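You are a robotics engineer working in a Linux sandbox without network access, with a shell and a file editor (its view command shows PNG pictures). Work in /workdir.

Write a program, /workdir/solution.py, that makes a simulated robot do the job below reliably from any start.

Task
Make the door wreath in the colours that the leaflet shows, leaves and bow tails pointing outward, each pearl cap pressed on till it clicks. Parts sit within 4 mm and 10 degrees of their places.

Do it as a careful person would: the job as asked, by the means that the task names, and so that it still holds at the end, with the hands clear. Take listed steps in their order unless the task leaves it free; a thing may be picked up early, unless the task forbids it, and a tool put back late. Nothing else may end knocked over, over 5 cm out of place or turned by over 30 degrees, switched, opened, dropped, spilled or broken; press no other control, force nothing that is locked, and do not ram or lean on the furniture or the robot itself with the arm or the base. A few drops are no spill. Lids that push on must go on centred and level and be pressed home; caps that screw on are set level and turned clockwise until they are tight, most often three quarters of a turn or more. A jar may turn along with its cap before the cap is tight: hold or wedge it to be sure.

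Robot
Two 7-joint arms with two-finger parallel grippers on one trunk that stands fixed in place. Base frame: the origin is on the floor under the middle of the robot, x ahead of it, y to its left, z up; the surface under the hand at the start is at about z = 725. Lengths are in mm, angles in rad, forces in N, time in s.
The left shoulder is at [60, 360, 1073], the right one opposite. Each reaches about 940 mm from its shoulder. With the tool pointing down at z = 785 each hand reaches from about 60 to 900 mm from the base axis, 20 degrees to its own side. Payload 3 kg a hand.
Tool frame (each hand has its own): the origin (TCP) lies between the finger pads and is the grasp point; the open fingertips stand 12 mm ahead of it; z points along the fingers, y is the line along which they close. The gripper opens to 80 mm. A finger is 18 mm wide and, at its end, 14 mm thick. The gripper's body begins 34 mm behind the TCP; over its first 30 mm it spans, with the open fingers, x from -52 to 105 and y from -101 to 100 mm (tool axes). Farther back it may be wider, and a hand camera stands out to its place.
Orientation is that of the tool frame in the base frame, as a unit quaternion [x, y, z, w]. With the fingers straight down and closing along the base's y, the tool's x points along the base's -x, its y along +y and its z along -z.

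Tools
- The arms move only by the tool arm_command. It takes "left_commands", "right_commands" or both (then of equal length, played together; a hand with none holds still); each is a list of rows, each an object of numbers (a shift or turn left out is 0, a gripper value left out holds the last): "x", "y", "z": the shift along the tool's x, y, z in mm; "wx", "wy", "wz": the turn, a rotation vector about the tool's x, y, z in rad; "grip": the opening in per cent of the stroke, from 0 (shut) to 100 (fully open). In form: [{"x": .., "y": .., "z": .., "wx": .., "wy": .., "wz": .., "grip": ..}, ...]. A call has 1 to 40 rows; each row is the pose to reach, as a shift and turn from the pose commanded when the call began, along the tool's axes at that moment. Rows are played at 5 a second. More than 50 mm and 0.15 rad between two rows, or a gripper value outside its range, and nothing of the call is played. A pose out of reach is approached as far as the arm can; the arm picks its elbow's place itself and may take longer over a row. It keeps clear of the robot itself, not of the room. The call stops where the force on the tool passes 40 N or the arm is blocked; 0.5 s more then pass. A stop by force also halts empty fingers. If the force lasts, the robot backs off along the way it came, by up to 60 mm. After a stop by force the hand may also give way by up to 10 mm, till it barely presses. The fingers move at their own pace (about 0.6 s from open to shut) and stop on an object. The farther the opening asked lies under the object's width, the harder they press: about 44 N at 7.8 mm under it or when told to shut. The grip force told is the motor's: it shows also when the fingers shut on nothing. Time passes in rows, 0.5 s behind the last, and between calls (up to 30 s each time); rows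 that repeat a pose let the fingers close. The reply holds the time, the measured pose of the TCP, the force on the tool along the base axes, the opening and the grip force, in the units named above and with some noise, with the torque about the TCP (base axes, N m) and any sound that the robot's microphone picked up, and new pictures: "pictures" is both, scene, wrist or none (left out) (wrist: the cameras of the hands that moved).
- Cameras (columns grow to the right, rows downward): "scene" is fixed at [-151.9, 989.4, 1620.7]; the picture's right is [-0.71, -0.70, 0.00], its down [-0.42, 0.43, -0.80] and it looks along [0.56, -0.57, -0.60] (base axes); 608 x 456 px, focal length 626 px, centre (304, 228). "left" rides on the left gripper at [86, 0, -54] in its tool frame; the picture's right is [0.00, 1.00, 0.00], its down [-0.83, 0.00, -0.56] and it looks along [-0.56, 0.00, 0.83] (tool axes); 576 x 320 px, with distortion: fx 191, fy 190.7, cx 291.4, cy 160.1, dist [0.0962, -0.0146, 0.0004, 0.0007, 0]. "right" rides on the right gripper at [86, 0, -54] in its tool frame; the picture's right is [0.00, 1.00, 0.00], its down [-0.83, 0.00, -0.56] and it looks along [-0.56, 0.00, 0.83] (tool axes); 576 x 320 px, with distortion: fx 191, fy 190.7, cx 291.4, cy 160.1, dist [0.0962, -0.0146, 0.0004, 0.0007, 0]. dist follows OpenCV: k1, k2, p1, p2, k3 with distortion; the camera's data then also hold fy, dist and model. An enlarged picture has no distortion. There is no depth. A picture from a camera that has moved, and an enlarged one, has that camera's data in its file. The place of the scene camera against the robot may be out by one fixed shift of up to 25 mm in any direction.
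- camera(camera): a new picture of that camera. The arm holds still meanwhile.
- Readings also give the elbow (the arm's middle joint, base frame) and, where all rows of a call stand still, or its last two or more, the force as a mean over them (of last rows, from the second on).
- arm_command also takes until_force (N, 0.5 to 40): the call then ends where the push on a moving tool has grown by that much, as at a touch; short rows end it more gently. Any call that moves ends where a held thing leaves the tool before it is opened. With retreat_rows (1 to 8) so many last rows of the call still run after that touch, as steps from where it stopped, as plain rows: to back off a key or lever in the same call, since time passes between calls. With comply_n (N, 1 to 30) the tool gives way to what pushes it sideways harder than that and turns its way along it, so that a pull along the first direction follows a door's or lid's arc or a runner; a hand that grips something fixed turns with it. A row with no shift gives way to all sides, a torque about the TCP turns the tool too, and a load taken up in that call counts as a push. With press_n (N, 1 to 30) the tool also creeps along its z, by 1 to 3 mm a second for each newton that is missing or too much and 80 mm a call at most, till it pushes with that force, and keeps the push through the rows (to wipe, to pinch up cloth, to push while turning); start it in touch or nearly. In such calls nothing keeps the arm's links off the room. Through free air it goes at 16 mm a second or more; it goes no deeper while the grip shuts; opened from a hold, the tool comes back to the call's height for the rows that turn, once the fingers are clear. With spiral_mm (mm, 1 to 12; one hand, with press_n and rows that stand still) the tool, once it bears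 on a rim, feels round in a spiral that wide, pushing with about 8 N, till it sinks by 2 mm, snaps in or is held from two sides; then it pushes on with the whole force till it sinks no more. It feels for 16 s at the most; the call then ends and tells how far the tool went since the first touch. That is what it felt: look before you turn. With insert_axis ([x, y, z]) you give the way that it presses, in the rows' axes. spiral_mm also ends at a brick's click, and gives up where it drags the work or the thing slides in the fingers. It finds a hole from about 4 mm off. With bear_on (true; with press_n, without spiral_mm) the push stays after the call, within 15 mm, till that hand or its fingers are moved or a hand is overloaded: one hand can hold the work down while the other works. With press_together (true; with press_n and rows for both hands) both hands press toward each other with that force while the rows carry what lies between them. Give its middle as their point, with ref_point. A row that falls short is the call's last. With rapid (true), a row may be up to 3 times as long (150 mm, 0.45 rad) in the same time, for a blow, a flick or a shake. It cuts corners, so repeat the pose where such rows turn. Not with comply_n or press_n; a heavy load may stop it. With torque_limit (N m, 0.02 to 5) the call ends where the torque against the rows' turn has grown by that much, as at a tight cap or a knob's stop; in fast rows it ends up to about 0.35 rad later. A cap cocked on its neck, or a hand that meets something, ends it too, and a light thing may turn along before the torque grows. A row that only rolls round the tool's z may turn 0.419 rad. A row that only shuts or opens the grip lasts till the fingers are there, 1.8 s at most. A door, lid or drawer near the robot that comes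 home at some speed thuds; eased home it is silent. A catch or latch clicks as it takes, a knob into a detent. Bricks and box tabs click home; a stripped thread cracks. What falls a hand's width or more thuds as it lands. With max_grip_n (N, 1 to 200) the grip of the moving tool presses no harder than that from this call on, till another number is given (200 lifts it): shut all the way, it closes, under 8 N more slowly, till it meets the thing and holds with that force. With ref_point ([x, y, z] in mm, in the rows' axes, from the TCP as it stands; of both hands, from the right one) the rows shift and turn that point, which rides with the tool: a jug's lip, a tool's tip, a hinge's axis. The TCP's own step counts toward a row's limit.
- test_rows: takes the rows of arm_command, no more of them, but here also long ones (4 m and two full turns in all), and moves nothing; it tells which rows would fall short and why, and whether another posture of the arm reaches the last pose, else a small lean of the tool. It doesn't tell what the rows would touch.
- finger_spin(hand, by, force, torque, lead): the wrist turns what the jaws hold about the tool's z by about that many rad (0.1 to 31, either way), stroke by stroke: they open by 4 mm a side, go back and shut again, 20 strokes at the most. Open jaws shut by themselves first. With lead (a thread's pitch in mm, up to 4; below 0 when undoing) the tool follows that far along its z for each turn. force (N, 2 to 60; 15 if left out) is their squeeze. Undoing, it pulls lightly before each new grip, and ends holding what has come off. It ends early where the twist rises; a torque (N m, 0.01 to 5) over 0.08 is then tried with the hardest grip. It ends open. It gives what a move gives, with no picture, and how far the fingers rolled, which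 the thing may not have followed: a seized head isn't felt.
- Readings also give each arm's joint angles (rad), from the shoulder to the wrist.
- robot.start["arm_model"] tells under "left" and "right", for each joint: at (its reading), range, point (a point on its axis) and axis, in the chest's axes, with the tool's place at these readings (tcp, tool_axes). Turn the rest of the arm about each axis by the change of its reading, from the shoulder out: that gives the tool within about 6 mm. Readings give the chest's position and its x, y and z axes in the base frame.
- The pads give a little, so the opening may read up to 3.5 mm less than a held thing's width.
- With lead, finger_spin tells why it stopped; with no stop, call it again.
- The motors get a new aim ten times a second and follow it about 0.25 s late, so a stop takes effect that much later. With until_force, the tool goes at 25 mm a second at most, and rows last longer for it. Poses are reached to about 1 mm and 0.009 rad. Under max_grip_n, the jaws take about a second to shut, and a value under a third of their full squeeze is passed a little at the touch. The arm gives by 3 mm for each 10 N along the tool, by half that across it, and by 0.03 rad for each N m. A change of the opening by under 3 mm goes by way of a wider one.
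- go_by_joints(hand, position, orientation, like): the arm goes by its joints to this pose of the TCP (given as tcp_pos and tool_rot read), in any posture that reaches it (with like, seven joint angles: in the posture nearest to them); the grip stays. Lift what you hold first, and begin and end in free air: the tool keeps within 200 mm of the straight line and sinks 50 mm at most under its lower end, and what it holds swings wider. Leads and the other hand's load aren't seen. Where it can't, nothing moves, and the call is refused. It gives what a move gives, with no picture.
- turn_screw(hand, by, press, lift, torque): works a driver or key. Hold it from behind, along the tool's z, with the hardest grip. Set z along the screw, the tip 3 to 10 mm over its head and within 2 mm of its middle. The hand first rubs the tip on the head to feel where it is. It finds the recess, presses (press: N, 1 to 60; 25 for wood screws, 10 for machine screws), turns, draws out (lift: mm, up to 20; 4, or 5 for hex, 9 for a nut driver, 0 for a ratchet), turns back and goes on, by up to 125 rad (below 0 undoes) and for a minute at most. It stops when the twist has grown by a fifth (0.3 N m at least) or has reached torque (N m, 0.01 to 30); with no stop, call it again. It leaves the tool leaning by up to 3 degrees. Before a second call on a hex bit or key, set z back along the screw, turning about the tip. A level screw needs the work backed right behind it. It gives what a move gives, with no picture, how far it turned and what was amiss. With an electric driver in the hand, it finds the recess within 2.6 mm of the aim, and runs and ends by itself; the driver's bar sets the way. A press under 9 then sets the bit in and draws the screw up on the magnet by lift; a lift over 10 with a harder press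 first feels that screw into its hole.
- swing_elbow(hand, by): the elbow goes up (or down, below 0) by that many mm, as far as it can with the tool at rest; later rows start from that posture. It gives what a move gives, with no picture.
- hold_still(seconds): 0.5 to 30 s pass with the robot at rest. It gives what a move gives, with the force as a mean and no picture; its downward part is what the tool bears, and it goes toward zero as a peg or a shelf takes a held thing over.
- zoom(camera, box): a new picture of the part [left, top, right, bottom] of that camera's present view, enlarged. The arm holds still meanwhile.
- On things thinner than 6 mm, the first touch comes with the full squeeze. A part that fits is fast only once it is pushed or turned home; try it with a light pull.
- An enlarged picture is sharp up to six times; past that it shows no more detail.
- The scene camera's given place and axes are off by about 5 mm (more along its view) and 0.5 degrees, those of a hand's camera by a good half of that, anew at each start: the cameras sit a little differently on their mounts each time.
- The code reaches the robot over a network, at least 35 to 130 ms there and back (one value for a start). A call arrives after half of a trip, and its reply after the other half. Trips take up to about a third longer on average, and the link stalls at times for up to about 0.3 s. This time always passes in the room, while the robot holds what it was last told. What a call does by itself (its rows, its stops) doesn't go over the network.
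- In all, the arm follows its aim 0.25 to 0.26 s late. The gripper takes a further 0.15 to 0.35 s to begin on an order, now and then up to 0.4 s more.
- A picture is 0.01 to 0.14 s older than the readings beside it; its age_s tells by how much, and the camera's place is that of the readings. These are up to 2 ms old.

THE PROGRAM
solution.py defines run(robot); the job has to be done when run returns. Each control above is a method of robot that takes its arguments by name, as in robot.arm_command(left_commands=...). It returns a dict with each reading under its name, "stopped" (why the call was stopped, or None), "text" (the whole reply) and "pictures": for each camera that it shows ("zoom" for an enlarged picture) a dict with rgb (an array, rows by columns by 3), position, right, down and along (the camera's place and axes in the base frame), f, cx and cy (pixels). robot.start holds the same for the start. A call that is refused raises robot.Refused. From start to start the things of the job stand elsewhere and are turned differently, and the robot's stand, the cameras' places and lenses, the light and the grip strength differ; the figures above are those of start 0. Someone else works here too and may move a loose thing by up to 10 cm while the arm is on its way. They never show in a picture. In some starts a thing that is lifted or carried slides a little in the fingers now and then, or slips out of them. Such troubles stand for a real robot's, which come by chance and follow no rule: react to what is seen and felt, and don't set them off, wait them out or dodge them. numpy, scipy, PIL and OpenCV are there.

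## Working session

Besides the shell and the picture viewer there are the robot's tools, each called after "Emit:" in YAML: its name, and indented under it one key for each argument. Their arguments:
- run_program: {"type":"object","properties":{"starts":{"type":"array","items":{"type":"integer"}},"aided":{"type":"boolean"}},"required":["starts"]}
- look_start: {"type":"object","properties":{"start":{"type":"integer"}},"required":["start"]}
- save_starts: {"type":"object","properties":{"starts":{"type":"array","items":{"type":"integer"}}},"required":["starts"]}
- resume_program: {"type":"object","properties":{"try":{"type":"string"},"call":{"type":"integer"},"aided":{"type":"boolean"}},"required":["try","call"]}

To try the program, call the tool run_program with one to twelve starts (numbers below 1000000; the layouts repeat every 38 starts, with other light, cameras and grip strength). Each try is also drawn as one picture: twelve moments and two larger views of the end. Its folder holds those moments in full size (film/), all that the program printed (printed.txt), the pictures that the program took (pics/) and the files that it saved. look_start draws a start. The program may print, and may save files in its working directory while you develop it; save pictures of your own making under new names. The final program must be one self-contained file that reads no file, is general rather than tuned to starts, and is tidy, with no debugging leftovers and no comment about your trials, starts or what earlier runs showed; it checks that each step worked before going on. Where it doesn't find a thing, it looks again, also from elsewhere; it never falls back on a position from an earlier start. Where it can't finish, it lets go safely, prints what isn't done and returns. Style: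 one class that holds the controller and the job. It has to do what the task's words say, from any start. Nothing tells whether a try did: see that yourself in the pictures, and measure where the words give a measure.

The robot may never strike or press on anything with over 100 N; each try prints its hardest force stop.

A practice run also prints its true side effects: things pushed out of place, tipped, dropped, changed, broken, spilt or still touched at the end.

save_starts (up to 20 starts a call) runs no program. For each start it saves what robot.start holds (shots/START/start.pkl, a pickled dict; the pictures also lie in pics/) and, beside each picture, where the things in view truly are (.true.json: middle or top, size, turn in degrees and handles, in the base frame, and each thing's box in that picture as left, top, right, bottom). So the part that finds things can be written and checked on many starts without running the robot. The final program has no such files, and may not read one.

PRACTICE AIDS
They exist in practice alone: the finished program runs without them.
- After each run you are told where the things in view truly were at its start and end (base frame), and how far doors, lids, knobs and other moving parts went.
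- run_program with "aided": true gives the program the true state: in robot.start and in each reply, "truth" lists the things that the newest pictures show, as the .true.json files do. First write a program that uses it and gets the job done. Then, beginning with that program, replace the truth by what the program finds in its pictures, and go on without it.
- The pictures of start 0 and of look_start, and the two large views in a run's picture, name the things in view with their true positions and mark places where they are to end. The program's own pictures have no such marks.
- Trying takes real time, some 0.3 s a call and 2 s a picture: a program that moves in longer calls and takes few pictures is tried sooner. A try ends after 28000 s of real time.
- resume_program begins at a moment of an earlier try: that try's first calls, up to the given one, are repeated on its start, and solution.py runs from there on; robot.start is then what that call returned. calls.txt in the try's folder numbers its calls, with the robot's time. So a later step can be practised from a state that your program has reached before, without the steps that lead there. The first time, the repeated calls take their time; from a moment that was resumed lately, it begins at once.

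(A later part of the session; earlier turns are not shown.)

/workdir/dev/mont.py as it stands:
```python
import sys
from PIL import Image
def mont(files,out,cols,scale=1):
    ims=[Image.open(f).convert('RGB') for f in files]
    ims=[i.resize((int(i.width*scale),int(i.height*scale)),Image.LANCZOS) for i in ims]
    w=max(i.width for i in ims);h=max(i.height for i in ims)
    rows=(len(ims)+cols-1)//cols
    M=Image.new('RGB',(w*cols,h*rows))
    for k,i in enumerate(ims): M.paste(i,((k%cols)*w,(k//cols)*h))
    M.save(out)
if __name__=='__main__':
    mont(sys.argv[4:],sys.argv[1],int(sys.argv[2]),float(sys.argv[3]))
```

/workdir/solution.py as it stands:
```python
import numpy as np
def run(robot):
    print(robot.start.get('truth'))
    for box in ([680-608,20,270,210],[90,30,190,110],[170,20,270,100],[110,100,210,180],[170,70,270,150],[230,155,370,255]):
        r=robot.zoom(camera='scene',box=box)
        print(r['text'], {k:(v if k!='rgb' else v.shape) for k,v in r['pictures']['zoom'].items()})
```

View /workdir/dev/m1.png

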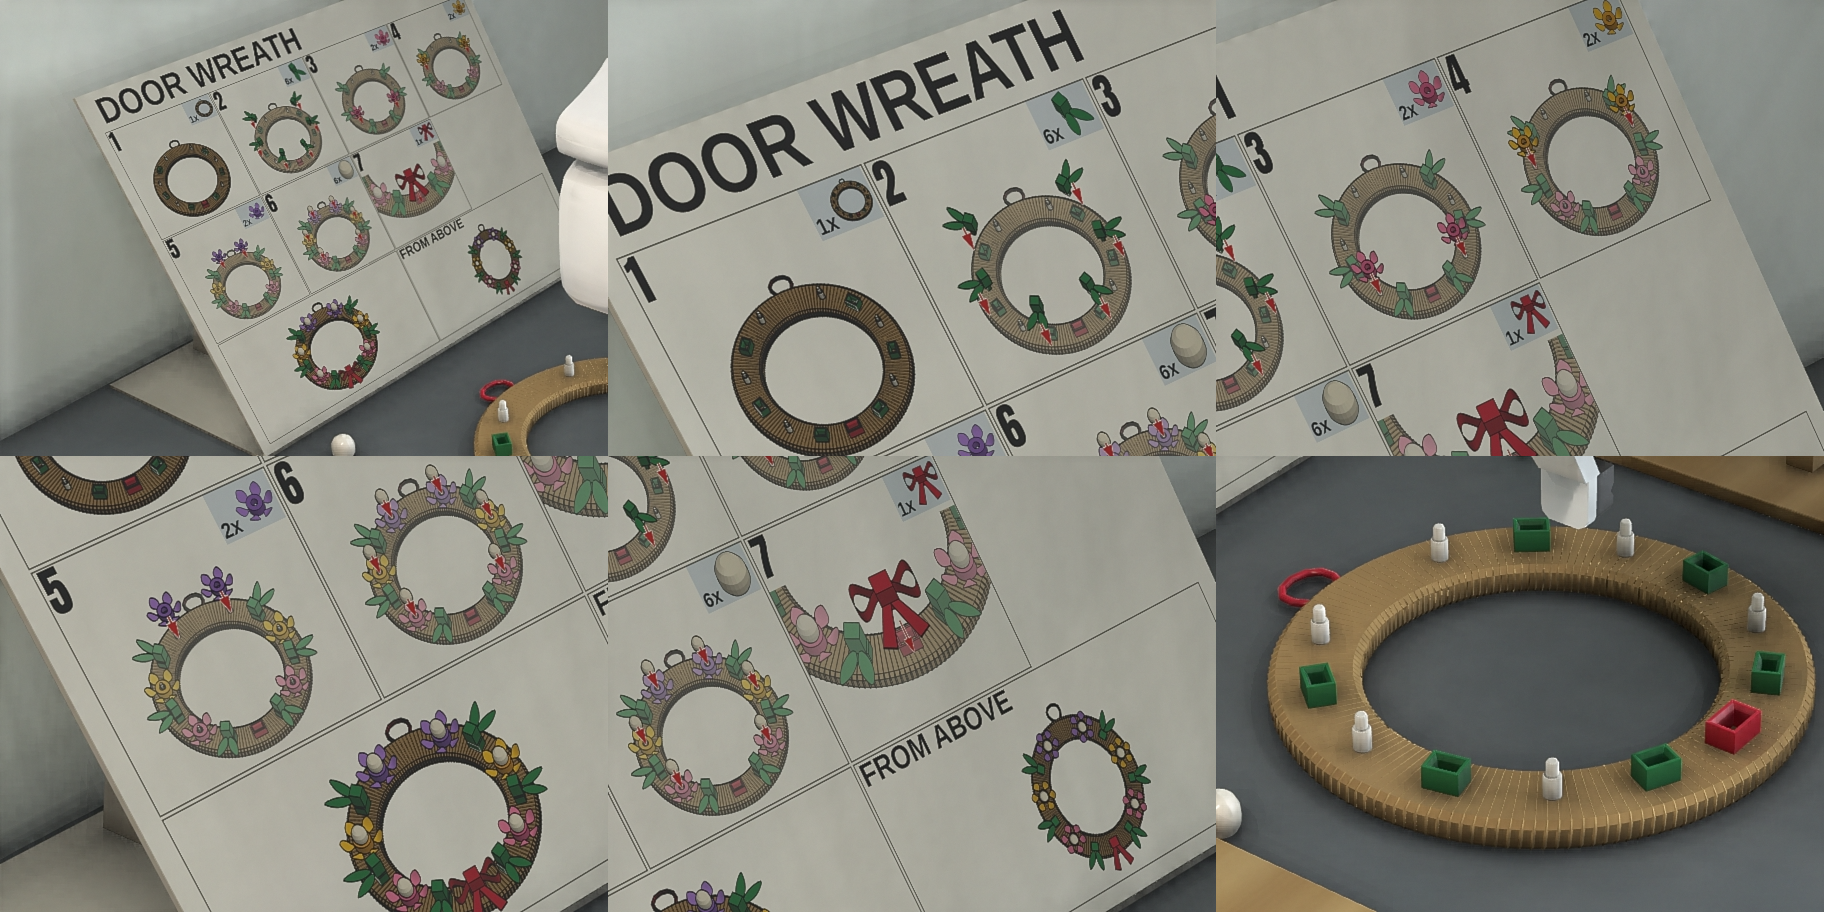

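View /workdir/runs/003_start1/film.png

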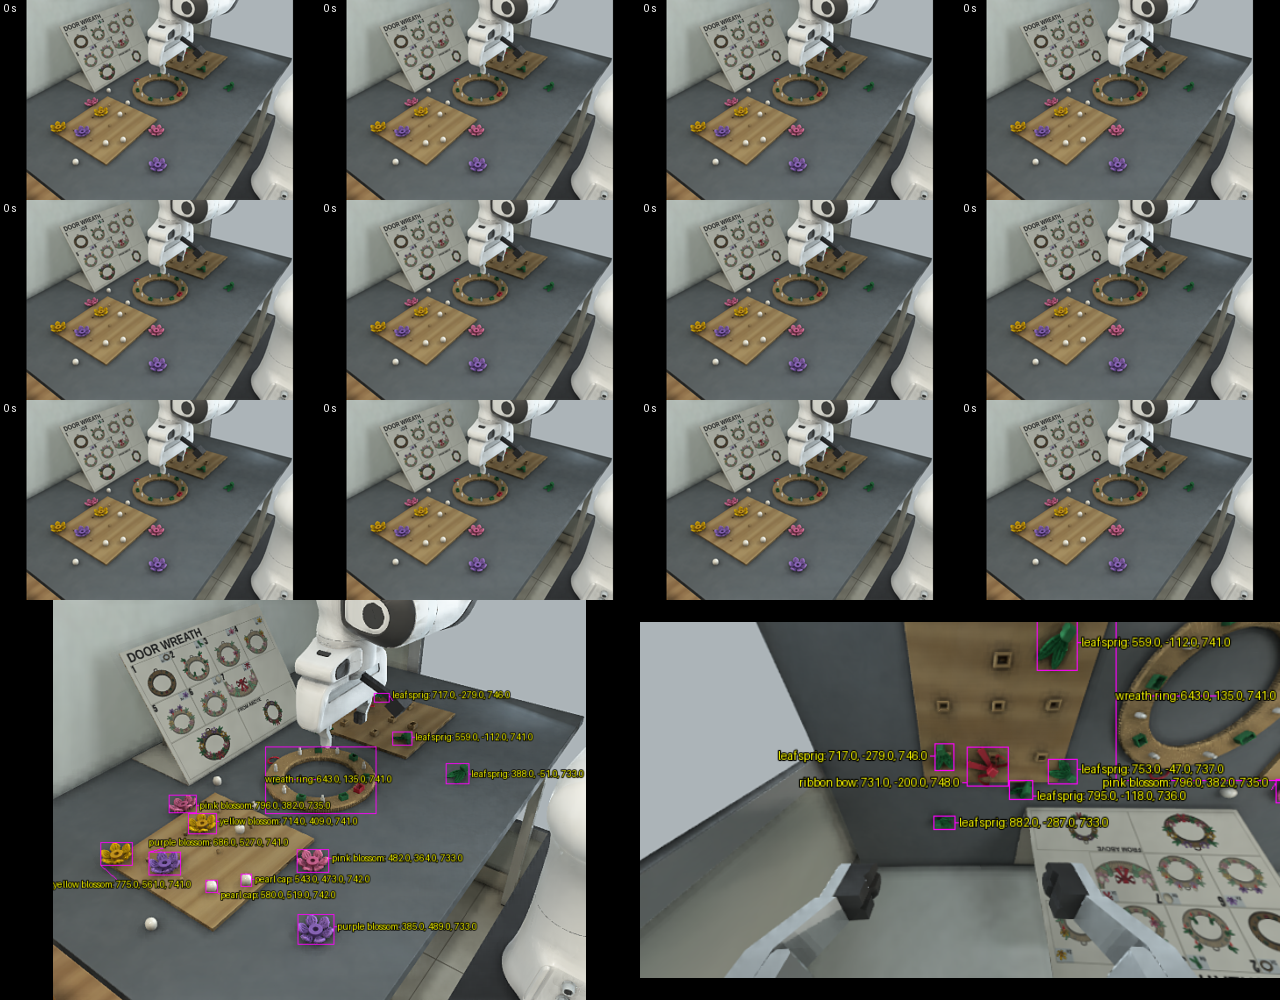

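```bash
cd /workdir; python3 dev/mont.py dev/m1.png 4 0.8 shots/{18,19,20,21,22,23,24,25,26,27,28,29,30,31,32,33,34,35,36,37}/pics/000_scene.png
python3 - <<'E'
import json,pickle
for s in range(40):
    T={}
    for c in ('scene','left','right'):
        for t in json.load(open(f'shots/{s}/pics/000_{c}.true.json'))['things']:
            T[(t['name'],tuple(t['centre']))]=t
    st=pickle.load(open(f'shots/{s}/start.pkl','rb'))
    r=[t for t in T.values() if 'ring' in t['name']][0]
    print(s,len(T),'ring',r['centre'],r['yaw'],'L',st['left_tcp_pos'],'R',st['right_tcp_pos'], st['chest position'])
    for n in ('leaf','bow','blossom','pearl'):
        print('    ',n,' '.join(f"({t['centre'][0]:.0f},{t['centre'][1]:.0f},{t['centre'][2]:.0f} t{t['tilt']})" for t in T.values() if n in t['name']))
E
```

```text
0 16 ring [665.0, 36.0, 741.0] -89.0 L [600.6, 231.5, 1028.1] R [500.4, -246.6, 973.1] [-0.1, -0.1, 1072.9]
     leaf (554,-128,733 t23) (571,-260,741 t23) (418,-132,733 t23) (463,10,733 t23) (473,-312,733 t23) (616,-470,733 t23)
     bow (769,-458,740 t0)
     blossom (663,359,741 t0) (456,236,733 t0) (458,355,733 t0) (834,408,733 t0) (675,524,733 t0) (462,129,733 t0)
     pearl (553,570,734 t0) (599,529,734 t0)
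1 16 ring [643.0, 135.0, 741.0] -90.0 L [467.5, 293.4, 977.4] R [648.6, -242.8, 1058.6] [-0.0, 0.2, 1073.3]
     leaf (795,-118,736 t35) (388,-51,733 t23) (882,-287,733 t23) (559,-112,741 t23) (753,-47,737 t11) (717,-279,746 t6)
     bow (731,-200,748 t0)
     blossom (482,364,733 t0) (714,409,741 t0) (385,489,733 t0) (686,527,741 t0) (775,561,741 t0) (796,382,735 t12)
     pearl (580,519,742 t0) (543,473,742 t0)
2 16 ring [654.0, 126.0, 741.0] -177.0 L [476.8, 209.8, 1021.5] R [530.7, -224.2, 1039.5] [-0.2, -0.0, 1073.0]
     leaf (464,28,733 t23) (584,-315,739 t34) (894,-244,733 t23) (543,-214,741 t23) (549,-94,741 t23) (719,-150,741 t23)
     bow (623,-167,748 t0)
     blossom (392,429,733 t0) (620,679,733 t0) (755,392,741 t0) (700,526,741 t2) (375,230,733 t0) (470,130,733 t0)
     pearl (465,542,734 t0) (857,520,734 t0)
3 16 ring [683.0, 84.0, 741.0] 179.0 L [621.4, 266.4, 1054.4] R [634.8, -234.4, 977.2] [0.1, -0.0, 1073.2]
     leaf (505,-280,733 t23) (848,-158,733 t23) (858,-359,733 t23) (434,25,733 t23) (359,-114,733 t23) (640,-193,748 t90)
     bow (494,-106,740 t0)
     blossom (636,396,741 t0) (783,288,739 t31) (393,265,733 t0) (366,511,733 t0) (663,606,733 t0) (613,269,741 t0)
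     pearl (460,267,734 t0) (692,542,734 t0)
4 16 ring [664.0, 24.0, 741.0] -94.0 L [527.8, 152.7, 1028.0] R [639.6, -246.1, 965.3] [-0.1, 0.1, 1073.0]
     leaf (652,-343,748 t90) (782,-276,736 t18) (554,-332,741 t23) (505,-198,736 t35) (832,-386,733 t23) (802,-170,734 t23)
     bow (393,40,740 t0)
     blossom (658,448,741 t2) (639,290,741 t0) (378,250,733 t0) (746,234,741 t0) (749,438,741 t0) (414,391,733 t0)
     pearl (665,216,742 t0) (529,187,734 t0)
5 16 ring [663.0, 33.0, 741.0] -89.0 L [582.2, 163.1, 984.9] R [504.7, -267.8, 1068.5] [0.0, -0.0, 1073.1]
     leaf (727,-213,741 t23) (588,-242,741 t23) (698,-333,741 t23) (473,30,733 t23) (557,-497,733 t23) (537,-378,737 t11)
     bow (466,-108,740 t0)
     blossom (759,461,741 t0) (420,330,733 t0) (425,216,733 t0) (519,473,741 t0) (685,258,741 t0) (622,487,739 t26)
     pearl (430,436,734 t0) (760,217,742 t0)
6 16 ring [489.0, 90.0, 741.0] 73.0 L [493.9, 223.4, 977.5] R [634.3, -230.4, 999.8] [0.0, 0.1, 1073.0]
     leaf (839,-282,735 t25) (539,-151,733 t23) (702,-381,735 t26) (829,-129,739 t34) (722,-231,741 t23) (590,-164,741 t23)
     bow (771,-36,740 t0)
     blossom (835,535,738 t23) (495,415,733 t0) (700,91,733 t0) (799,615,733 t0) (759,358,741 t0) (500,505,733 t0)
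     pearl (803,460,742 t0) (688,592,734 t0)
7 16 ring [648.0, 136.0, 741.0] -92.0 L [510.9, 168.5, 1046.0] R [580.9, -236.4, 970.7] [0.1, -0.1, 1073.1]
     leaf (864,-188,733 t23) (615,-218,741 t23) (536,-266,740 t24) (744,-385,733 t23) (771,-26,733 t23) (391,-68,733 t23)
     bow (525,-181,748 t0)
     blossom (581,415,741 t0) (444,614,733 t0) (673,311,741 t0) (724,397,741 t0) (703,624,733 t0) (828,406,733 t0)
     pearl (647,396,742 t0) (664,694,734 t0)
8 16 ring [642.0, 96.0, 741.0] -88.0 L [562.2, 177.4, 1000.1] R [493.8, -240.0, 1042.5] [-0.0, 0.0, 1073.0]
     leaf (875,-309,733 t23) (854,-400,733 t23) (857,-23,733 t23) (784,-408,733 t23) (718,-112,741 t23) (623,-66,733 t23)
     bow (559,-278,748 t0)
     blossom (760,598,733 t0) (574,615,733 t0) (806,402,741 t0) (667,431,741 t0) (854,321,733 t0) (445,313,733 t0)
     pearl (653,332,742 t0) (843,498,734 t0)
9 16 ring [657.0, 131.0, 741.0] -90.0 L [590.3, 278.7, 1052.8] R [567.6, -278.1, 1042.7] [-0.1, -0.0, 1072.9]
     leaf (765,-56,738 t34) (562,-302,741 t34) (520,-20,740 t90) (422,88,733 t23) (770,-148,737 t11) (548,-410,733 t23)
     bow (773,-232,748 t0)
     blossom (892,550,733 t0) (619,375,741 t2) (822,465,733 t0) (611,457,741 t0) (723,322,741 t0) (418,318,733 t0)
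     pearl (457,381,734 t0) (559,656,734 t0)
10 16 ring [493.0, 138.0, 741.0] 103.0 L [517.8, 349.4, 992.0] R [593.2, -224.4, 988.2] [-0.0, -0.2, 1073.2]
     leaf (768,-73,739 t27) (819,-144,733 t23) (434,-78,733 t23) (574,-90,741 t23) (338,-90,733 t23) (761,64,733 t23)
     bow (909,-194,740 t0)
     blossom (619,671,733 t0) (512,651,733 t0) (765,408,741 t0) (642,415,741 t0) (797,208,733 t0) (409,477,733 t0)
     pearl (400,410,734 t0) (615,328,742 t0)
11 16 ring [678.0, 75.0, 741.0] -98.0 L [587.7, 148.4, 1021.7] R [537.7, -391.9, 1066.9] [-0.3, 0.0, 1073.1]
     leaf (781,-369,733 t23) (556,-338,741 t23) (573,-151,741 t23) (812,-219,733 t23) (395,30,733 t23) (667,-373,737 t11)
     bow (660,-226,748 t0)
     blossom (527,440,741 t0) (698,597,733 t0) (796,291,735 t11) (885,395,733 t0) (755,389,741 t0) (418,220,733 t0)
     pearl (612,426,742 t0) (536,606,734 t0)
12 16 ring [671.0, 79.0, 741.0] -91.0 L [636.4, 258.7, 1018.1] R [591.1, -239.4, 1026.6] [0.3, -0.0, 1073.1]
     leaf (806,-134,733 t23) (776,-219,737 t11) (696,-432,733 t23) (507,-94,733 t23) (397,-37,733 t23) (737,-340,742 t22)
     bow (610,-197,748 t0)
     blossom (451,550,733 t0) (757,538,739 t29) (790,259,738 t24) (436,458,733 t0) (596,410,741 t0) (666,331,741 t0)
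     pearl (876,356,734 t0) (783,397,742 t0)
13 16 ring [658.0, 31.0, 741.0] -90.0 L [632.4, 289.8, 1064.7] R [567.8, -342.7, 1008.0] [0.0, -0.0, 1073.1]
     leaf (444,-95,733 t23) (767,-439,740 t90) (632,-259,748 t90) (620,-132,740 t90) (647,-373,741 t23) (818,-291,740 t28)
     bow (576,-268,748 t0)
     blossom (778,373,741 t0) (691,351,741 t0) (693,251,741 t0) (368,416,733 t0) (460,473,733 t0) (395,123,733 t0)
     pearl (364,211,734 t0) (676,439,742 t0)
14 16 ring [537.0, 133.0, 741.0] 92.0 L [514.9, 162.7, 1069.8] R [570.7, -233.5, 1006.7] [0.1, 0.0, 1072.8]
     leaf (739,99,733 t23) (686,-176,748 t90) (706,-392,733 t23) (821,-250,733 t23) (851,-169,733 t23) (727,-55,739 t35)
     bow (568,-234,748 t0)
     blossom (837,412,733 t0) (623,658,733 t0) (747,326,741 t0) (771,589,738 t23) (650,493,741 t0) (803,250,733 t0)
     pearl (469,288,734 t0) (400,534,734 t0)
15 16 ring [603.0, 10.0, 741.0] -1.0 L [607.2, 105.1, 980.9] R [543.6, -372.3, 1031.0] [0.0, -0.0, 1073.2]
     leaf (558,-383,741 t23) (629,-312,745 t13) (690,-444,734 t23) (394,-247,733 t23) (563,-277,746 t6) (866,-295,733 t23)
     bow (833,-381,740 t0)
     blossom (695,492,737 t19) (411,312,733 t0) (851,363,733 t0) (340,450,733 t0) (420,151,733 t0) (600,246,741 t0)
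     pearl (754,171,734 t0) (464,379,734 t0)
16 16 ring [665.0, 68.0, 741.0] -91.0 L [606.7, 163.6, 1007.3] R [478.2, -225.1, 1039.0] [-0.2, 0.2, 1073.0]
     leaf (476,-2,733 t23) (768,-146,737 t11) (503,-321,733 t23) (645,-176,741 t23) (538,-110,739 t34) (672,-318,741 t23)
     bow (742,-235,748 t0)
     blossom (711,428,741 t0) (547,334,741 t0) (859,340,733 t0) (800,607,733 t0) (400,121,733 t0) (640,522,741 t0)
     pearl (791,320,734 t0) (465,128,734 t0)
17 16 ring [627.0, 136.0, 741.0] -92.0 L [602.9, 185.0, 1066.6] R [529.8, -256.4, 1031.3] [-0.1, -0.1, 1073.0]
     leaf (663,-76,746 t7) (663,-419,733 t23) (888,-249,733 t23) (654,-198,741 t23) (560,-43,741 t23) (531,-335,733 t23)
     bow (764,-385,740 t0)
     blossom (412,366,733 t0) (573,324,741 t0) (864,391,733 t0) (627,511,741 t2) (785,498,738 t25) (683,345,741 t0)
     pearl (620,594,734 t0) (682,668,734 t0)
18 16 ring [603.0, 146.0, 741.0] -83.0 L [445.6, 285.9, 1027.0] R [667.7, -171.8, 1055.0] [0.0, -0.1, 1073.0]
     leaf (667,-415,733 t23) (468,-90,733 t23) (608,-48,741 t23) (719,-169,746 t6) (866,-345,733 t23) (690,-53,748 t90)
     bow (798,-174,748 t0)
     blossom (582,439,741 t0) (786,658,733 t0) (822,561,733 t0) (755,344,741 t0) (698,436,741 t0) (918,404,733 t0)
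     pearl (540,501,742 t0) (402,510,734 t0)
19 16 ring [715.0, 86.0, 741.0] -91.0 L [503.2, 186.5, 999.4] R [549.0, -204.0, 980.2] [-0.1, 0.0, 1073.0]
     leaf (701,-380,740 t28) (745,-212,741 t23) (839,-298,738 t34) (512,-19,733 t23) (635,-360,741 t23) (784,-80,733 t23)
     bow (613,-268,748 t0)
     blossom (847,271,735 t10) (610,590,733 t0) (502,100,733 t0) (741,531,740 t31) (916,389,733 t0) (464,333,733 t0)
     pearl (782,234,734 t84) (635,517,742 t0)
20 16 ring [658.0, 31.0, 741.0] -90.0 L [563.2, 232.8, 996.2] R [597.4, -340.7, 996.9] [-0.2, 0.0, 1073.0]
     leaf (602,-489,733 t23) (599,-280,747 t75) (767,-466,733 t23) (881,-300,733 t23) (786,-158,740 t90) (515,-275,737 t12)
     bow (579,-371,748 t0)
     blossom (373,254,733 t0) (664,490,738 t22) (889,260,733 t0) (519,287,741 t0) (695,304,741 t0) (696,214,741 t0)
     pearl (762,291,742 t0) (849,517,734 t0)
21 16 ring [566.0, 138.0, 741.0] -80.0 L [500.1, 136.9, 1066.0] R [497.3, -286.9, 1058.8] [0.1, 0.1, 1072.9]
     leaf (809,52,733 t23) (806,-122,741 t23) (922,-243,733 t23) (861,-350,733 t23) (685,-83,746 t6) (592,-291,741 t23)
     bow (406,-91,740 t0)
     blossom (925,478,733 t0) (482,419,733 t0) (774,406,741 t0) (661,514,741 t0) (484,589,733 t0) (648,386,741 t0)
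     pearl (652,659,734 t0) (606,323,742 t0)
22 16 ring [643.0, 66.0, 741.0] 89.0 L [637.0, 234.4, 1018.2] R [561.7, -240.6, 1048.3] [0.2, 0.1, 1072.9]
     leaf (786,-445,733 t23) (407,-214,733 t23) (630,-482,733 t23) (633,-116,734 t22) (570,-286,746 t6) (564,-384,741 t23)
     bow (730,-268,748 t0)
     blossom (356,341,733 t0) (636,345,741 t0) (553,241,741 t0) (658,532,733 t0) (719,285,741 t0) (786,415,738 t24)
     pearl (443,275,734 t0) (419,184,734 t0)
23 16 ring [543.0, 34.0, 741.0] -77.0 L [520.1, 133.1, 1052.0] R [610.2, -316.9, 978.5] [0.1, -0.0, 1072.9]
     leaf (571,-446,733 t23) (661,-343,741 t23) (862,-273,737 t165) (584,-197,740 t25) (764,17,733 t23) (727,-521,733 t23)
     bow (542,-282,735 t17)
     blossom (882,297,733 t0) (818,475,741 t0) (704,280,741 t0) (706,579,733 t0) (553,358,737 t18) (848,7,733 t0)
     pearl (536,530,734 t0) (707,422,742 t0)
24 16 ring [658.0, 31.0, 741.0] -90.0 L [630.7, 224.3, 989.9] R [521.7, -299.3, 984.8] [0.2, 0.1, 1073.0]
     leaf (621,-157,741 t23) (563,-353,741 t23) (734,-135,736 t35) (576,-512,733 t23) (858,-251,733 t23) (804,-154,733 t23)
     bow (341,-56,740 t0)
     blossom (628,494,733 t0) (646,297,741 t0) (400,43,733 t0) (387,327,733 t0) (774,453,738 t26) (855,323,733 t0)
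     pearl (595,391,742 t0) (336,433,734 t0)
25 16 ring [662.0, 48.0, 741.0] 98.0 L [470.6, 237.4, 1000.3] R [647.3, -213.5, 1072.6] [0.0, 0.1, 1073.0]
     leaf (622,-245,741 t23) (561,-138,736 t35) (367,-65,733 t23) (474,-156,733 t23) (652,-421,738 t34) (795,-356,736 t35)
     bow (796,-252,740 t0)
     blossom (601,552,733 t0) (456,559,733 t0) (586,305,741 t0) (851,501,733 t0) (707,390,741 t0) (439,76,733 t0)
     pearl (400,189,734 t0) (604,457,742 t0)
26 16 ring [588.0, 29.0, 741.0] -12.0 L [524.4, 149.7, 992.8] R [595.2, -245.0, 978.3] [0.1, 0.1, 1072.9]
     leaf (544,-378,741 t23) (602,-174,741 t23) (767,-376,740 t26) (786,-120,733 t23) (827,-466,733 t23) (459,-266,733 t23)
     bow (617,-327,748 t0)
     blossom (699,411,741 t0) (706,561,733 t0) (544,555,733 t0) (625,404,741 t0) (793,354,736 t17) (885,342,733 t0)
     pearl (444,427,734 t0) (724,229,742 t0)
27 16 ring [691.0, 122.0, 741.0] 6.0 L [607.5, 250.0, 1040.8] R [643.8, -253.5, 1055.9] [0.1, -0.0, 1073.0]
     leaf (423,-47,733 t23) (394,-145,733 t23) (721,-421,733 t23) (675,-215,741 t23) (728,-304,741 t24) (841,-279,733 t23)
     bow (848,-151,740 t0)
     blossom (711,638,733 t0) (856,432,733 t0) (738,346,741 t1) (612,454,742 t3) (712,432,741 t0) (815,601,733 t0)
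     pearl (415,270,734 t0) (431,324,734 t0)
28 16 ring [651.0, 147.0, 741.0] -81.0 L [659.9, 193.6, 997.4] R [508.9, -189.6, 1022.8] [0.0, -0.1, 1072.9]
     leaf (374,-68,733 t23) (592,-253,748 t90) (593,-346,735 t24) (910,-191,733 t23) (914,-281,733 t23) (520,-304,739 t34)
     bow (639,-125,748 t0)
     blossom (381,448,733 t0) (539,648,733 t0) (556,418,741 t0) (670,614,733 t0) (791,570,737 t18) (629,505,741 t0)
     pearl (421,252,734 t0) (346,311,734 t0)
29 16 ring [541.0, 23.0, 741.0] -92.0 L [647.9, 235.6, 974.9] R [531.6, -244.5, 1030.0] [0.0, -0.1, 1073.0]
     leaf (749,49,733 t23) (904,-251,733 t23) (569,-475,733 t23) (675,-272,741 t23) (745,-279,741 t23) (565,-155,738 t31)
     bow (527,-272,740 t0)
     blossom (859,324,733 t0) (729,573,733 t0) (798,-69,733 t0) (378,381,733 t0) (787,461,738 t23) (477,319,733 t0)
     pearl (446,186,734 t0) (521,535,734 t0)
30 16 ring [465.0, 99.0, 741.0] -84.0 L [573.6, 312.6, 1058.0] R [600.2, -257.0, 999.8] [-0.1, -0.1, 1072.9]
     leaf (890,-124,733 t23) (788,-160,736 t27) (642,-394,733 t23) (715,45,733 t23) (549,-154,741 t23) (509,-256,736 t35)
     bow (683,-262,748 t0)
     blossom (790,636,733 t0) (421,365,733 t0) (653,392,741 t0) (691,210,733 t0) (852,468,733 t0) (453,494,733 t0)
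     pearl (734,560,742 t0) (569,625,734 t0)
31 16 ring [678.0, 34.0, 741.0] -180.0 L [536.1, 177.3, 1015.0] R [539.2, -277.5, 988.1] [-0.0, -0.1, 1072.9]
     leaf (805,-457,733 t23) (705,-339,741 t23) (583,-372,741 t23) (928,-366,733 t23) (519,-320,737 t35) (361,-141,733 t23)
     bow (545,-506,740 t0)
     blossom (578,388,741 t0) (459,450,733 t0) (753,268,741 t0) (646,281,741 t0) (587,571,733 t0) (496,-15,733 t0)
     pearl (468,554,734 t0) (411,94,734 t0)
32 16 ring [680.0, 111.0, 741.0] 0.0 L [496.1, 240.6, 972.5] R [498.4, -221.4, 1000.1] [-0.1, -0.1, 1072.9]
     leaf (914,-199,733 t23) (461,-25,733 t23) (734,-218,741 t23) (810,-142,733 t23) (631,-251,743 t25) (908,-313,733 t23)
     bow (673,-82,748 t0)
     blossom (663,442,741 t0) (824,406,733 t0) (460,156,733 t0) (704,292,736 t14) (349,384,733 t0) (444,639,733 t0)
     pearl (891,435,734 t0) (599,626,734 t0)
33 16 ring [658.0, 80.0, 741.0] -90.0 L [593.1, 176.7, 976.0] R [475.7, -234.1, 972.1] [0.2, 0.0, 1073.0]
     leaf (550,-152,741 t23) (743,-126,748 t90) (669,-312,741 t23) (584,-379,736 t35) (397,78,733 t23) (847,-229,733 t23)
     bow (803,-376,740 t0)
     blossom (620,596,733 t0) (705,329,741 t0) (790,357,737 t19) (355,491,733 t0) (393,349,733 t0) (934,406,733 t0)
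     pearl (697,444,742 t0) (437,187,734 t0)
34 16 ring [637.0, 133.0, 741.0] -86.0 L [527.0, 202.1, 976.0] R [627.8, -245.4, 1002.8] [-0.0, 0.0, 1072.8]
     leaf (569,-50,737 t11) (802,-100,733 t23) (857,-233,733 t23) (719,-325,746 t98) (554,-309,737 t11) (683,-213,741 t23)
     bow (558,-202,748 t0)
     blossom (421,514,733 t0) (573,528,741 t0) (696,343,741 t0) (447,381,733 t0) (841,607,733 t0) (606,316,741 t0)
     pearl (568,460,742 t0) (646,592,734 t0)
35 16 ring [728.0, 111.0, 741.0] -89.0 L [613.8, 272.9, 1015.2] R [569.5, -284.6, 979.1] [0.1, -0.1, 1073.1]
     leaf (887,-201,733 t23) (421,-3,733 t23) (688,-430,733 t23) (608,-68,740 t90) (784,-352,741 t23) (814,-238,737 t11)
     bow (827,-90,748 t0)
     blossom (439,583,733 t0) (605,410,741 t0) (814,303,741 t0) (462,430,733 t0) (762,434,741 t0) (804,516,741 t0)
     pearl (885,348,734 t0) (509,512,734 t0)
36 16 ring [660.0, 130.0, 741.0] -92.0 L [616.1, 287.9, 1004.7] R [497.6, -240.6, 1048.6] [0.1, 0.0, 1073.1]
     leaf (533,-36,733 t23) (565,-129,741 t23) (382,-80,733 t23) (750,-40,740 t90) (433,12,733 t23) (862,-346,733 t23)
     bow (826,-149,740 t0)
     blossom (499,462,735 t9) (623,402,741 t0) (723,313,741 t0) (548,583,737 t21) (399,208,733 t0) (883,464,733 t0)
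     pearl (496,192,734 t0) (550,666,734 t0)
37 16 ring [467.0, 139.0, 741.0] 90.0 L [499.4, 147.2, 1040.8] R [543.0, -308.5, 1073.3] [0.1, -0.0, 1073.2]
     leaf (520,-275,735 t25) (538,-224,741 t23) (596,-304,741 t23) (835,-161,733 t23) (594,-45,737 t11) (726,-362,733 t23)
     bow (771,-15,740 t0)
     blossom (455,596,733 t0) (570,457,741 t0) (642,562,741 t0) (660,461,741 t0) (853,440,733 t0) (595,316,741 t0)
     pearl (391,387,734 t0) (420,443,734 t0)
38 16 ring [665.0, 36.0, 741.0] -89.0 L [632.2, 193.0, 1009.4] R [556.5, -214.2, 993.5] [0.1, 0.0, 1072.9]
     leaf (554,-128,733 t23) (571,-260,741 t23) (418,-132,733 t23) (463,10,733 t23) (473,-312,733 t23) (616,-470,733 t23)
     bow (769,-458,740 t0)
     blossom (663,359,741 t0) (456,236,733 t0) (458,355,733 t0) (834,408,733 t0) (675,524,733 t0) (462,129,733 t0)
     pearl (553,570,734 t0) (599,529,734 t0)
39 16 ring [643.0, 135.0, 741.0] -90.0 L [607.7, 311.9, 972.5] R [549.7, -178.3, 966.5] [-0.0, 0.0, 1072.8]
     leaf (795,-118,736 t35) (388,-51,733 t23) (882,-287,733 t23) (559,-112,741 t23) (753,-47,737 t11) (717,-279,746 t6)
     bow (731,-200,748 t0)
     blossom (482,364,733 t0) (714,409,741 t0) (385,489,733 t0) (686,527,741 t0) (775,561,741 t0) (796,382,735 t12)
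     pearl (580,519,742 t0) (543,473,742 t0)
```

View /workdir/dev/m1.png

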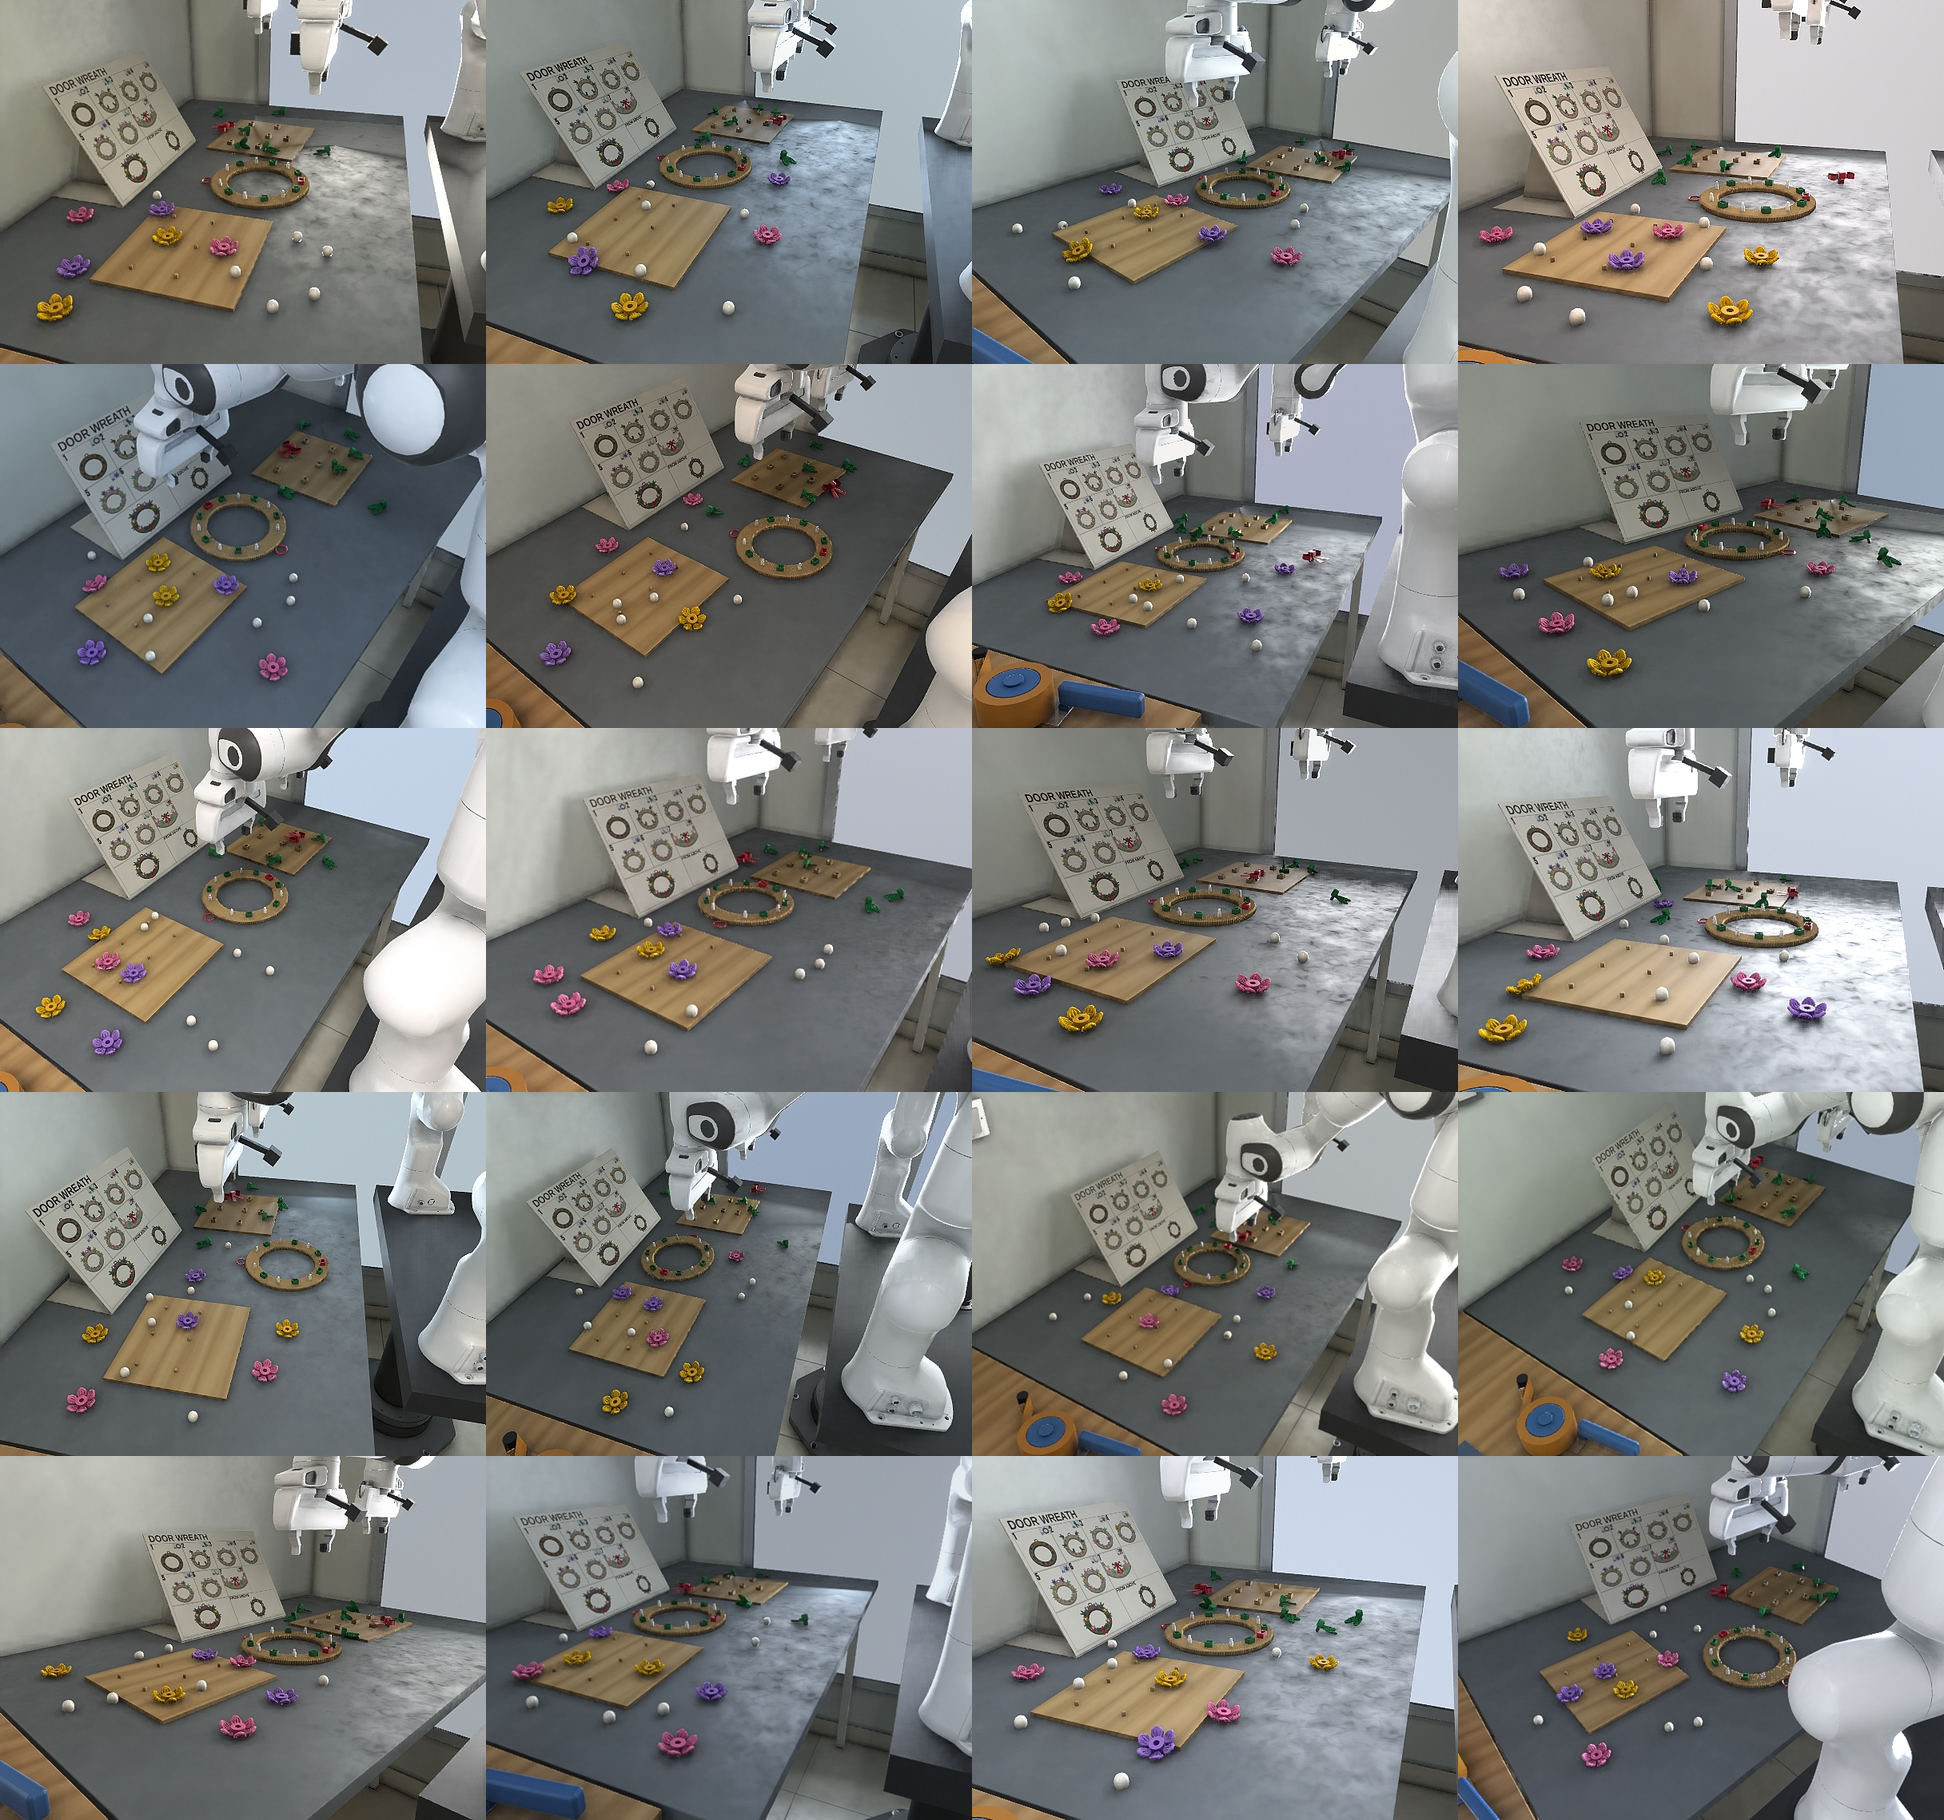

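```bash
cd /workdir; cat > dev/lib0.py <<'E'
import numpy as np, pickle, os, time
from scipy.spatial.transform import Rotation as Rot
DOWN=np.array([[-1,0,0],[0,1,0],[0,0,-1.]])
def Rz(a): return Rot.from_euler('z',a,degrees=True).as_matrix()
def Ry(a): return Rot.from_euler('y',a,degrees=True).as_matrix()
def Rx(a): return Rot.from_euler('x',a,degrees=True).as_matrix()
CAM=np.array([86,0,-54.]); ALONG=np.array([-0.5624,0,0.8269])
class B:
    def __init__(s,robot):
        s.r=robot; s.last=robot.start; s.log=[]
    def pose(s,h):
        return np.array(s.last[h+'_tcp_pos'],float),Rot.from_quat(s.last[h+'_tool_rot']).as_matrix()
    def call(s,name,**k):
        r=getattr(s.r,name)(**k)
        if 'clock' in r and 'left_tcp_pos' in r or 'right_tcp_pos' in r: s.last={**s.last,**r}
        if r.get('stopped'): print('STOP',name,r['stopped'])
        return r
    def rows(s,h,p,R,step=40,astep=0.12,grip=None,hold=0):
        p0,R0=s.pose(h)
        d=R0.T@(np.array(p,float)-p0); w=Rot.from_matrix(R0.T@R).as_rotvec()
        n=int(max(1,np.ceil(np.linalg.norm(d)/step),np.ceil(np.linalg.norm(w)/astep)))
        rows=[]
        for i in list(range(1,n+1))+[n]*hold:
            t=i/n
            r=dict(zip(('x','y','z','wx','wy','wz'),map(float,np.r_[d*t,w*t])))
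            if grip is not None: r['grip']=float(grip)
            rows.append(r)
        return rows
    def move(s,h,p,R,step=40,astep=0.12,grip=None,hold=0,**k):
        r=s.call('arm_command',**{h+'_commands':s.rows(h,p,R,step,astep,grip,hold)},**k)
        p1,R1=s.pose(h)
        e=p1-np.array(p); a=np.degrees(Rot.from_matrix(R1@R.T).as_rotvec())
        if np.linalg.norm(e)>3 or np.linalg.norm(a)>1.5: print('short',h,np.round(p,1),e.round(1),a.round(1),r['text'][:200].replace('\n',' | '))
        return r
    def grip(s,h,g,n=5,**k):
        return s.call('arm_command',**{h+'_commands':[{'grip':g}]*n},**k)
    def zoom_at(s,h,P,half,tag=''):
        p,R=s.pose(h)
        c=p+R@CAM; al=R@ALONG; ri=R@np.array([0,1.,0]); dn=np.cross(al,ri)
        d=np.array(P)-c; x,y,z=d@ri,d@dn,d@al
        x/=z;y/=z; r2=x*x+y*y; k=1+0.0962*r2-0.0146*r2*r2
        u=291.4+191*x*k; v=160+191*y*k
        hv=max(half/z*191,320/12); hu=hv*576/320
        box=[max(0,u-hu),max(0,v-hv),min(576,u+hu),min(320,v+hv)]
        r=s.call('zoom',camera=h,box=[float(b) for b in box])
        z=r['pictures']['zoom']
        s.log.append(dict(tag=tag,h=h,p=p,R=R,pic=z,truth=r.get('truth'),box=box))
        return z
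    def look(s,h,P,az,el,dist,half,tag='',grip=None):
        """camera looks along azimuth az, el degrees below the horizon"""
        R=Rz(az)@Ry(-(55.78-el))@DOWN
        c=np.array(P)-dist*(R@ALONG)
        p=c-R@CAM
        s.move(h,p,R,grip=grip,hold=1)
        return s.zoom_at(h,P,half,tag)
    def save(s,name='log.pkl'): pickle.dump(s.log,open(name,'wb'))
E
cat dev/lib0.py - > solution.py <<'E'
def run(robot):
    b=B(robot); print(os.getcwd(), os.listdir('.'))
    t=time.time()
    for P,tag,half in (((505,-280,735),'leaf',32),((494,-106,740),'bow',40),((640,-193,748),'leafside',32)):
        for az,el in ((-90,35),(0,35),(0,90),(90,35)):
            b.look('right',P,az,el,210,half,tag)
    b.move('right',(500,-300,950),DOWN)
    for P,tag,half in (((393,265,733),'blossom',32),((460,267,734),'pearl',15)):
        for az,el in ((0,30),(0,90)):
            b.look('left',P,az,el,210,half,tag)
    print(b.last['text'])
    b.save(); print(time.time()-t)
E
```

```text
(no output)
```

Emit:
run_program:
  starts: [3]
  aided: true

```text
start 3: the program ran to its end; ended at 43 s after 33 calls; force stops 0; side effects: none; picture: runs/004_start3/film.png
truly, at the start (base frame, mm): wreath ring middle [683.0, 84.0, 741.0], turned 179.0 degrees; pink blossom middle [636.0, 396.0, 741.0], turned 30.0 degrees; leaf sprig middle [505.0, -280.0, 733.0], turned 174.0 degrees; yellow blossom middle [783.0, 288.0, 739.0], turned 43.0 degrees; leaf sprig middle [848.0, -158.0, 733.0], turned 0.0 degrees; purple blossom middle [393.0, 265.0, 733.0], turned 42.0 degrees; leaf sprig middle [858.0, -359.0, 733.0], turned 139.0 degrees; purple blossom middle [366.0, 511.0, 733.0], turned 177.0 degrees; leaf sprig middle [434.0, 25.0, 733.0], turned -65.0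 degrees; yellow blossom middle [663.0, 606.0, 733.0], turned 100.0 degrees; leaf sprig middle [359.0, -114.0, 733.0], turned 124.0 degrees; pink blossom middle [613.0, 269.0, 741.0], turned 6.0 degrees; leaf sprig middle [640.0, -193.0, 748.0], turned 15.0 degrees; ribbon bow middle [494.0, -106.0, 740.0], turned -88.0 degrees; pearl cap middle [460.0, 267.0, 734.0], turned 60.0 degrees; pearl cap middle [692.0, 542.0, 734.0], turned -142.0 degrees
truly, at the end (base frame, mm): wreath ring middle [683.0, 84.0, 741.0], turned 179.0 degrees; pink blossom middle [636.0, 396.0, 741.0], turned 30.0 degrees; leaf sprig middle [505.0, -280.0, 733.0], turned 174.0 degrees; yellow blossom middle [783.0, 288.0, 739.0], turned 43.0 degrees; leaf sprig middle [848.0, -158.0, 733.0], turned 0.0 degrees; purple blossom middle [393.0, 265.0, 733.0], turned 42.0 degrees; leaf sprig middle [858.0, -359.0, 733.0], turned 139.0 degrees; purple blossom middle [366.0, 511.0, 733.0], turned 177.0 degrees; leaf sprig middle [434.0, 25.0, 733.0], turned -65.0 degrees; yellow blossom middle [663.0, 606.0, 733.0], turned 100.0 degrees; leaf sprig middle [359.0, -114.0, 733.0], turned 124.0 degrees; pink blossom middle [613.0, 269.0, 741.0], turned 6.0 degrees; leaf sprig middle [640.0, -193.0, 748.0], turned 15.0 degrees; ribbon bow middle [494.0, -106.0, 740.0], turned -88.0 degrees; pearl cap middle [460.0, 267.0, 734.0], turned 60.0 degrees; pearl cap middle [692.0, 542.0, 734.0], turned -142.0 degrees
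.5] [67.4 67.3  0.9] [  0.1   0.  -83.8] clock: 27.1 | left_tcp_pos: [621.3, 266.3, 1054.5] | left_tool_rot: [-0.001, 1.0, 0.0, 0.0] | left_contact_force: [0.2, -0.7, 0.0] | left_moment: [0.02, 0.02, 0.01] | left_grip_width: 79.8 | left_gripper_force: 0
short right [ 680.7 -193.   865. ] [-45.9  67.5 -15.6] [-39.9 -44.5 -76.8] clock: 27.9 | left_tcp_pos: [621.3, 266.3, 1054.5] | left_tool_rot: [-0.001, 1.0, 0.0, 0.0] | left_contact_force: [0.3, 0.7, -0.2] | left_moment: [-0.02, 0.01, 0.0] | left_grip_width: 79.8 | left_gripper_force: 0
short right [ 640.  -265.5  848.5] [ -5.2 140.    0.9] [ 0.000e+00  1.000e-01 -1.738e+02] clock: 28.8 | left_tcp_pos: [621.3, 266.3, 1054.5] | left_tool_rot: [-0.001, 1.0, 0.0, 0.0] | left_contact_force: [0.2, -0.1, -0.2] | left_moment: [-0.01, -0.01, -0.02] | left_grip_width: 79.8 | left_gripper_forc
short right [ 500 -300  950] [ 134.8  174.5 -100.6] [-15.1 -16.9 -82.8] clock: 29.6 | left_tcp_pos: [621.3, 266.3, 1054.5] | left_tool_rot: [-0.001, 1.0, 0.0, 0.0] | left_contact_force: [0.5, 0.2, 0.3] | left_moment: [0.01, 0.03, 0.02] | left_grip_width: 79.8 | left_gripper_force: 0.
short left [312.1 265.  826.8] [14.8  2.1  9.2] [0.  1.2 0. ] clock: 34.5 | left_tcp_pos: [326.9, 267.1, 836.0] | left_tool_rot: [0.0, 0.977, 0.0, 0.213] | left_contact_force: [0.4, -0.5, 0.0] | left_moment: [0.0, 0.03, -0.02] | left_grip_width: 79.8 | left_gripper_force: 0
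short left [433.7 265.  850. ] [ 1.7 -2.4  2.2] [ 0.2 -0.1 -0.2] clock: 37.1 | left_tcp_pos: [435.4, 262.6, 852.2] | left_tool_rot: [0.001, 0.956, 0.002, -0.293] | left_contact_force: [-0.3, -0.2, 0.4] | left_moment: [0.01, 0.02, -0.02] | left_grip_width: 79.8 | left_gripper_f
clock: 43.0
left_tcp_pos: [501.3, 265.5, 850.8]
left_tool_rot: [-0.001, 0.957, -0.001, -0.292]
left_contact_force: [-0.6, -0.6, 0.0]
left_moment: [0.05, 0.0, -0.02]
left_grip_width: 79.8
left_gripper_force: 0.0
left_joint angles: [1.129, 0.709, -1.016, 2.075, 0.621, 1.401, -0.293]
left_elbow: [224.7, 172.5, 1286.1]
right_tcp_pos: [634.7, -125.4, 849.6]
right_tool_rot: [0.657, 0.732, -0.12, 0.134]
right_contact_force: [0.3, -0.4, 0.6]
right_moment: [0.01, 0.01, 0.02]
right_grip_width: 79.8
right_gripper_force: 0.0
right_joint angles: [-0.52, 1.299, 1.367, 1.737, -1.506, 1.648, -3.644]
right_elbow: [368.6, -442.2, 1143.1]
left joints allow a turn about the tool's z of: [3.665, -2.618]
chest position: [0.1, -0.2, 1073.2]
chest axes: [[1.0, 0.0, 0.0], [0.0, 1.0, 0.0003], [0.0, -0.0003, 1.0]]
42.62112045288086
```

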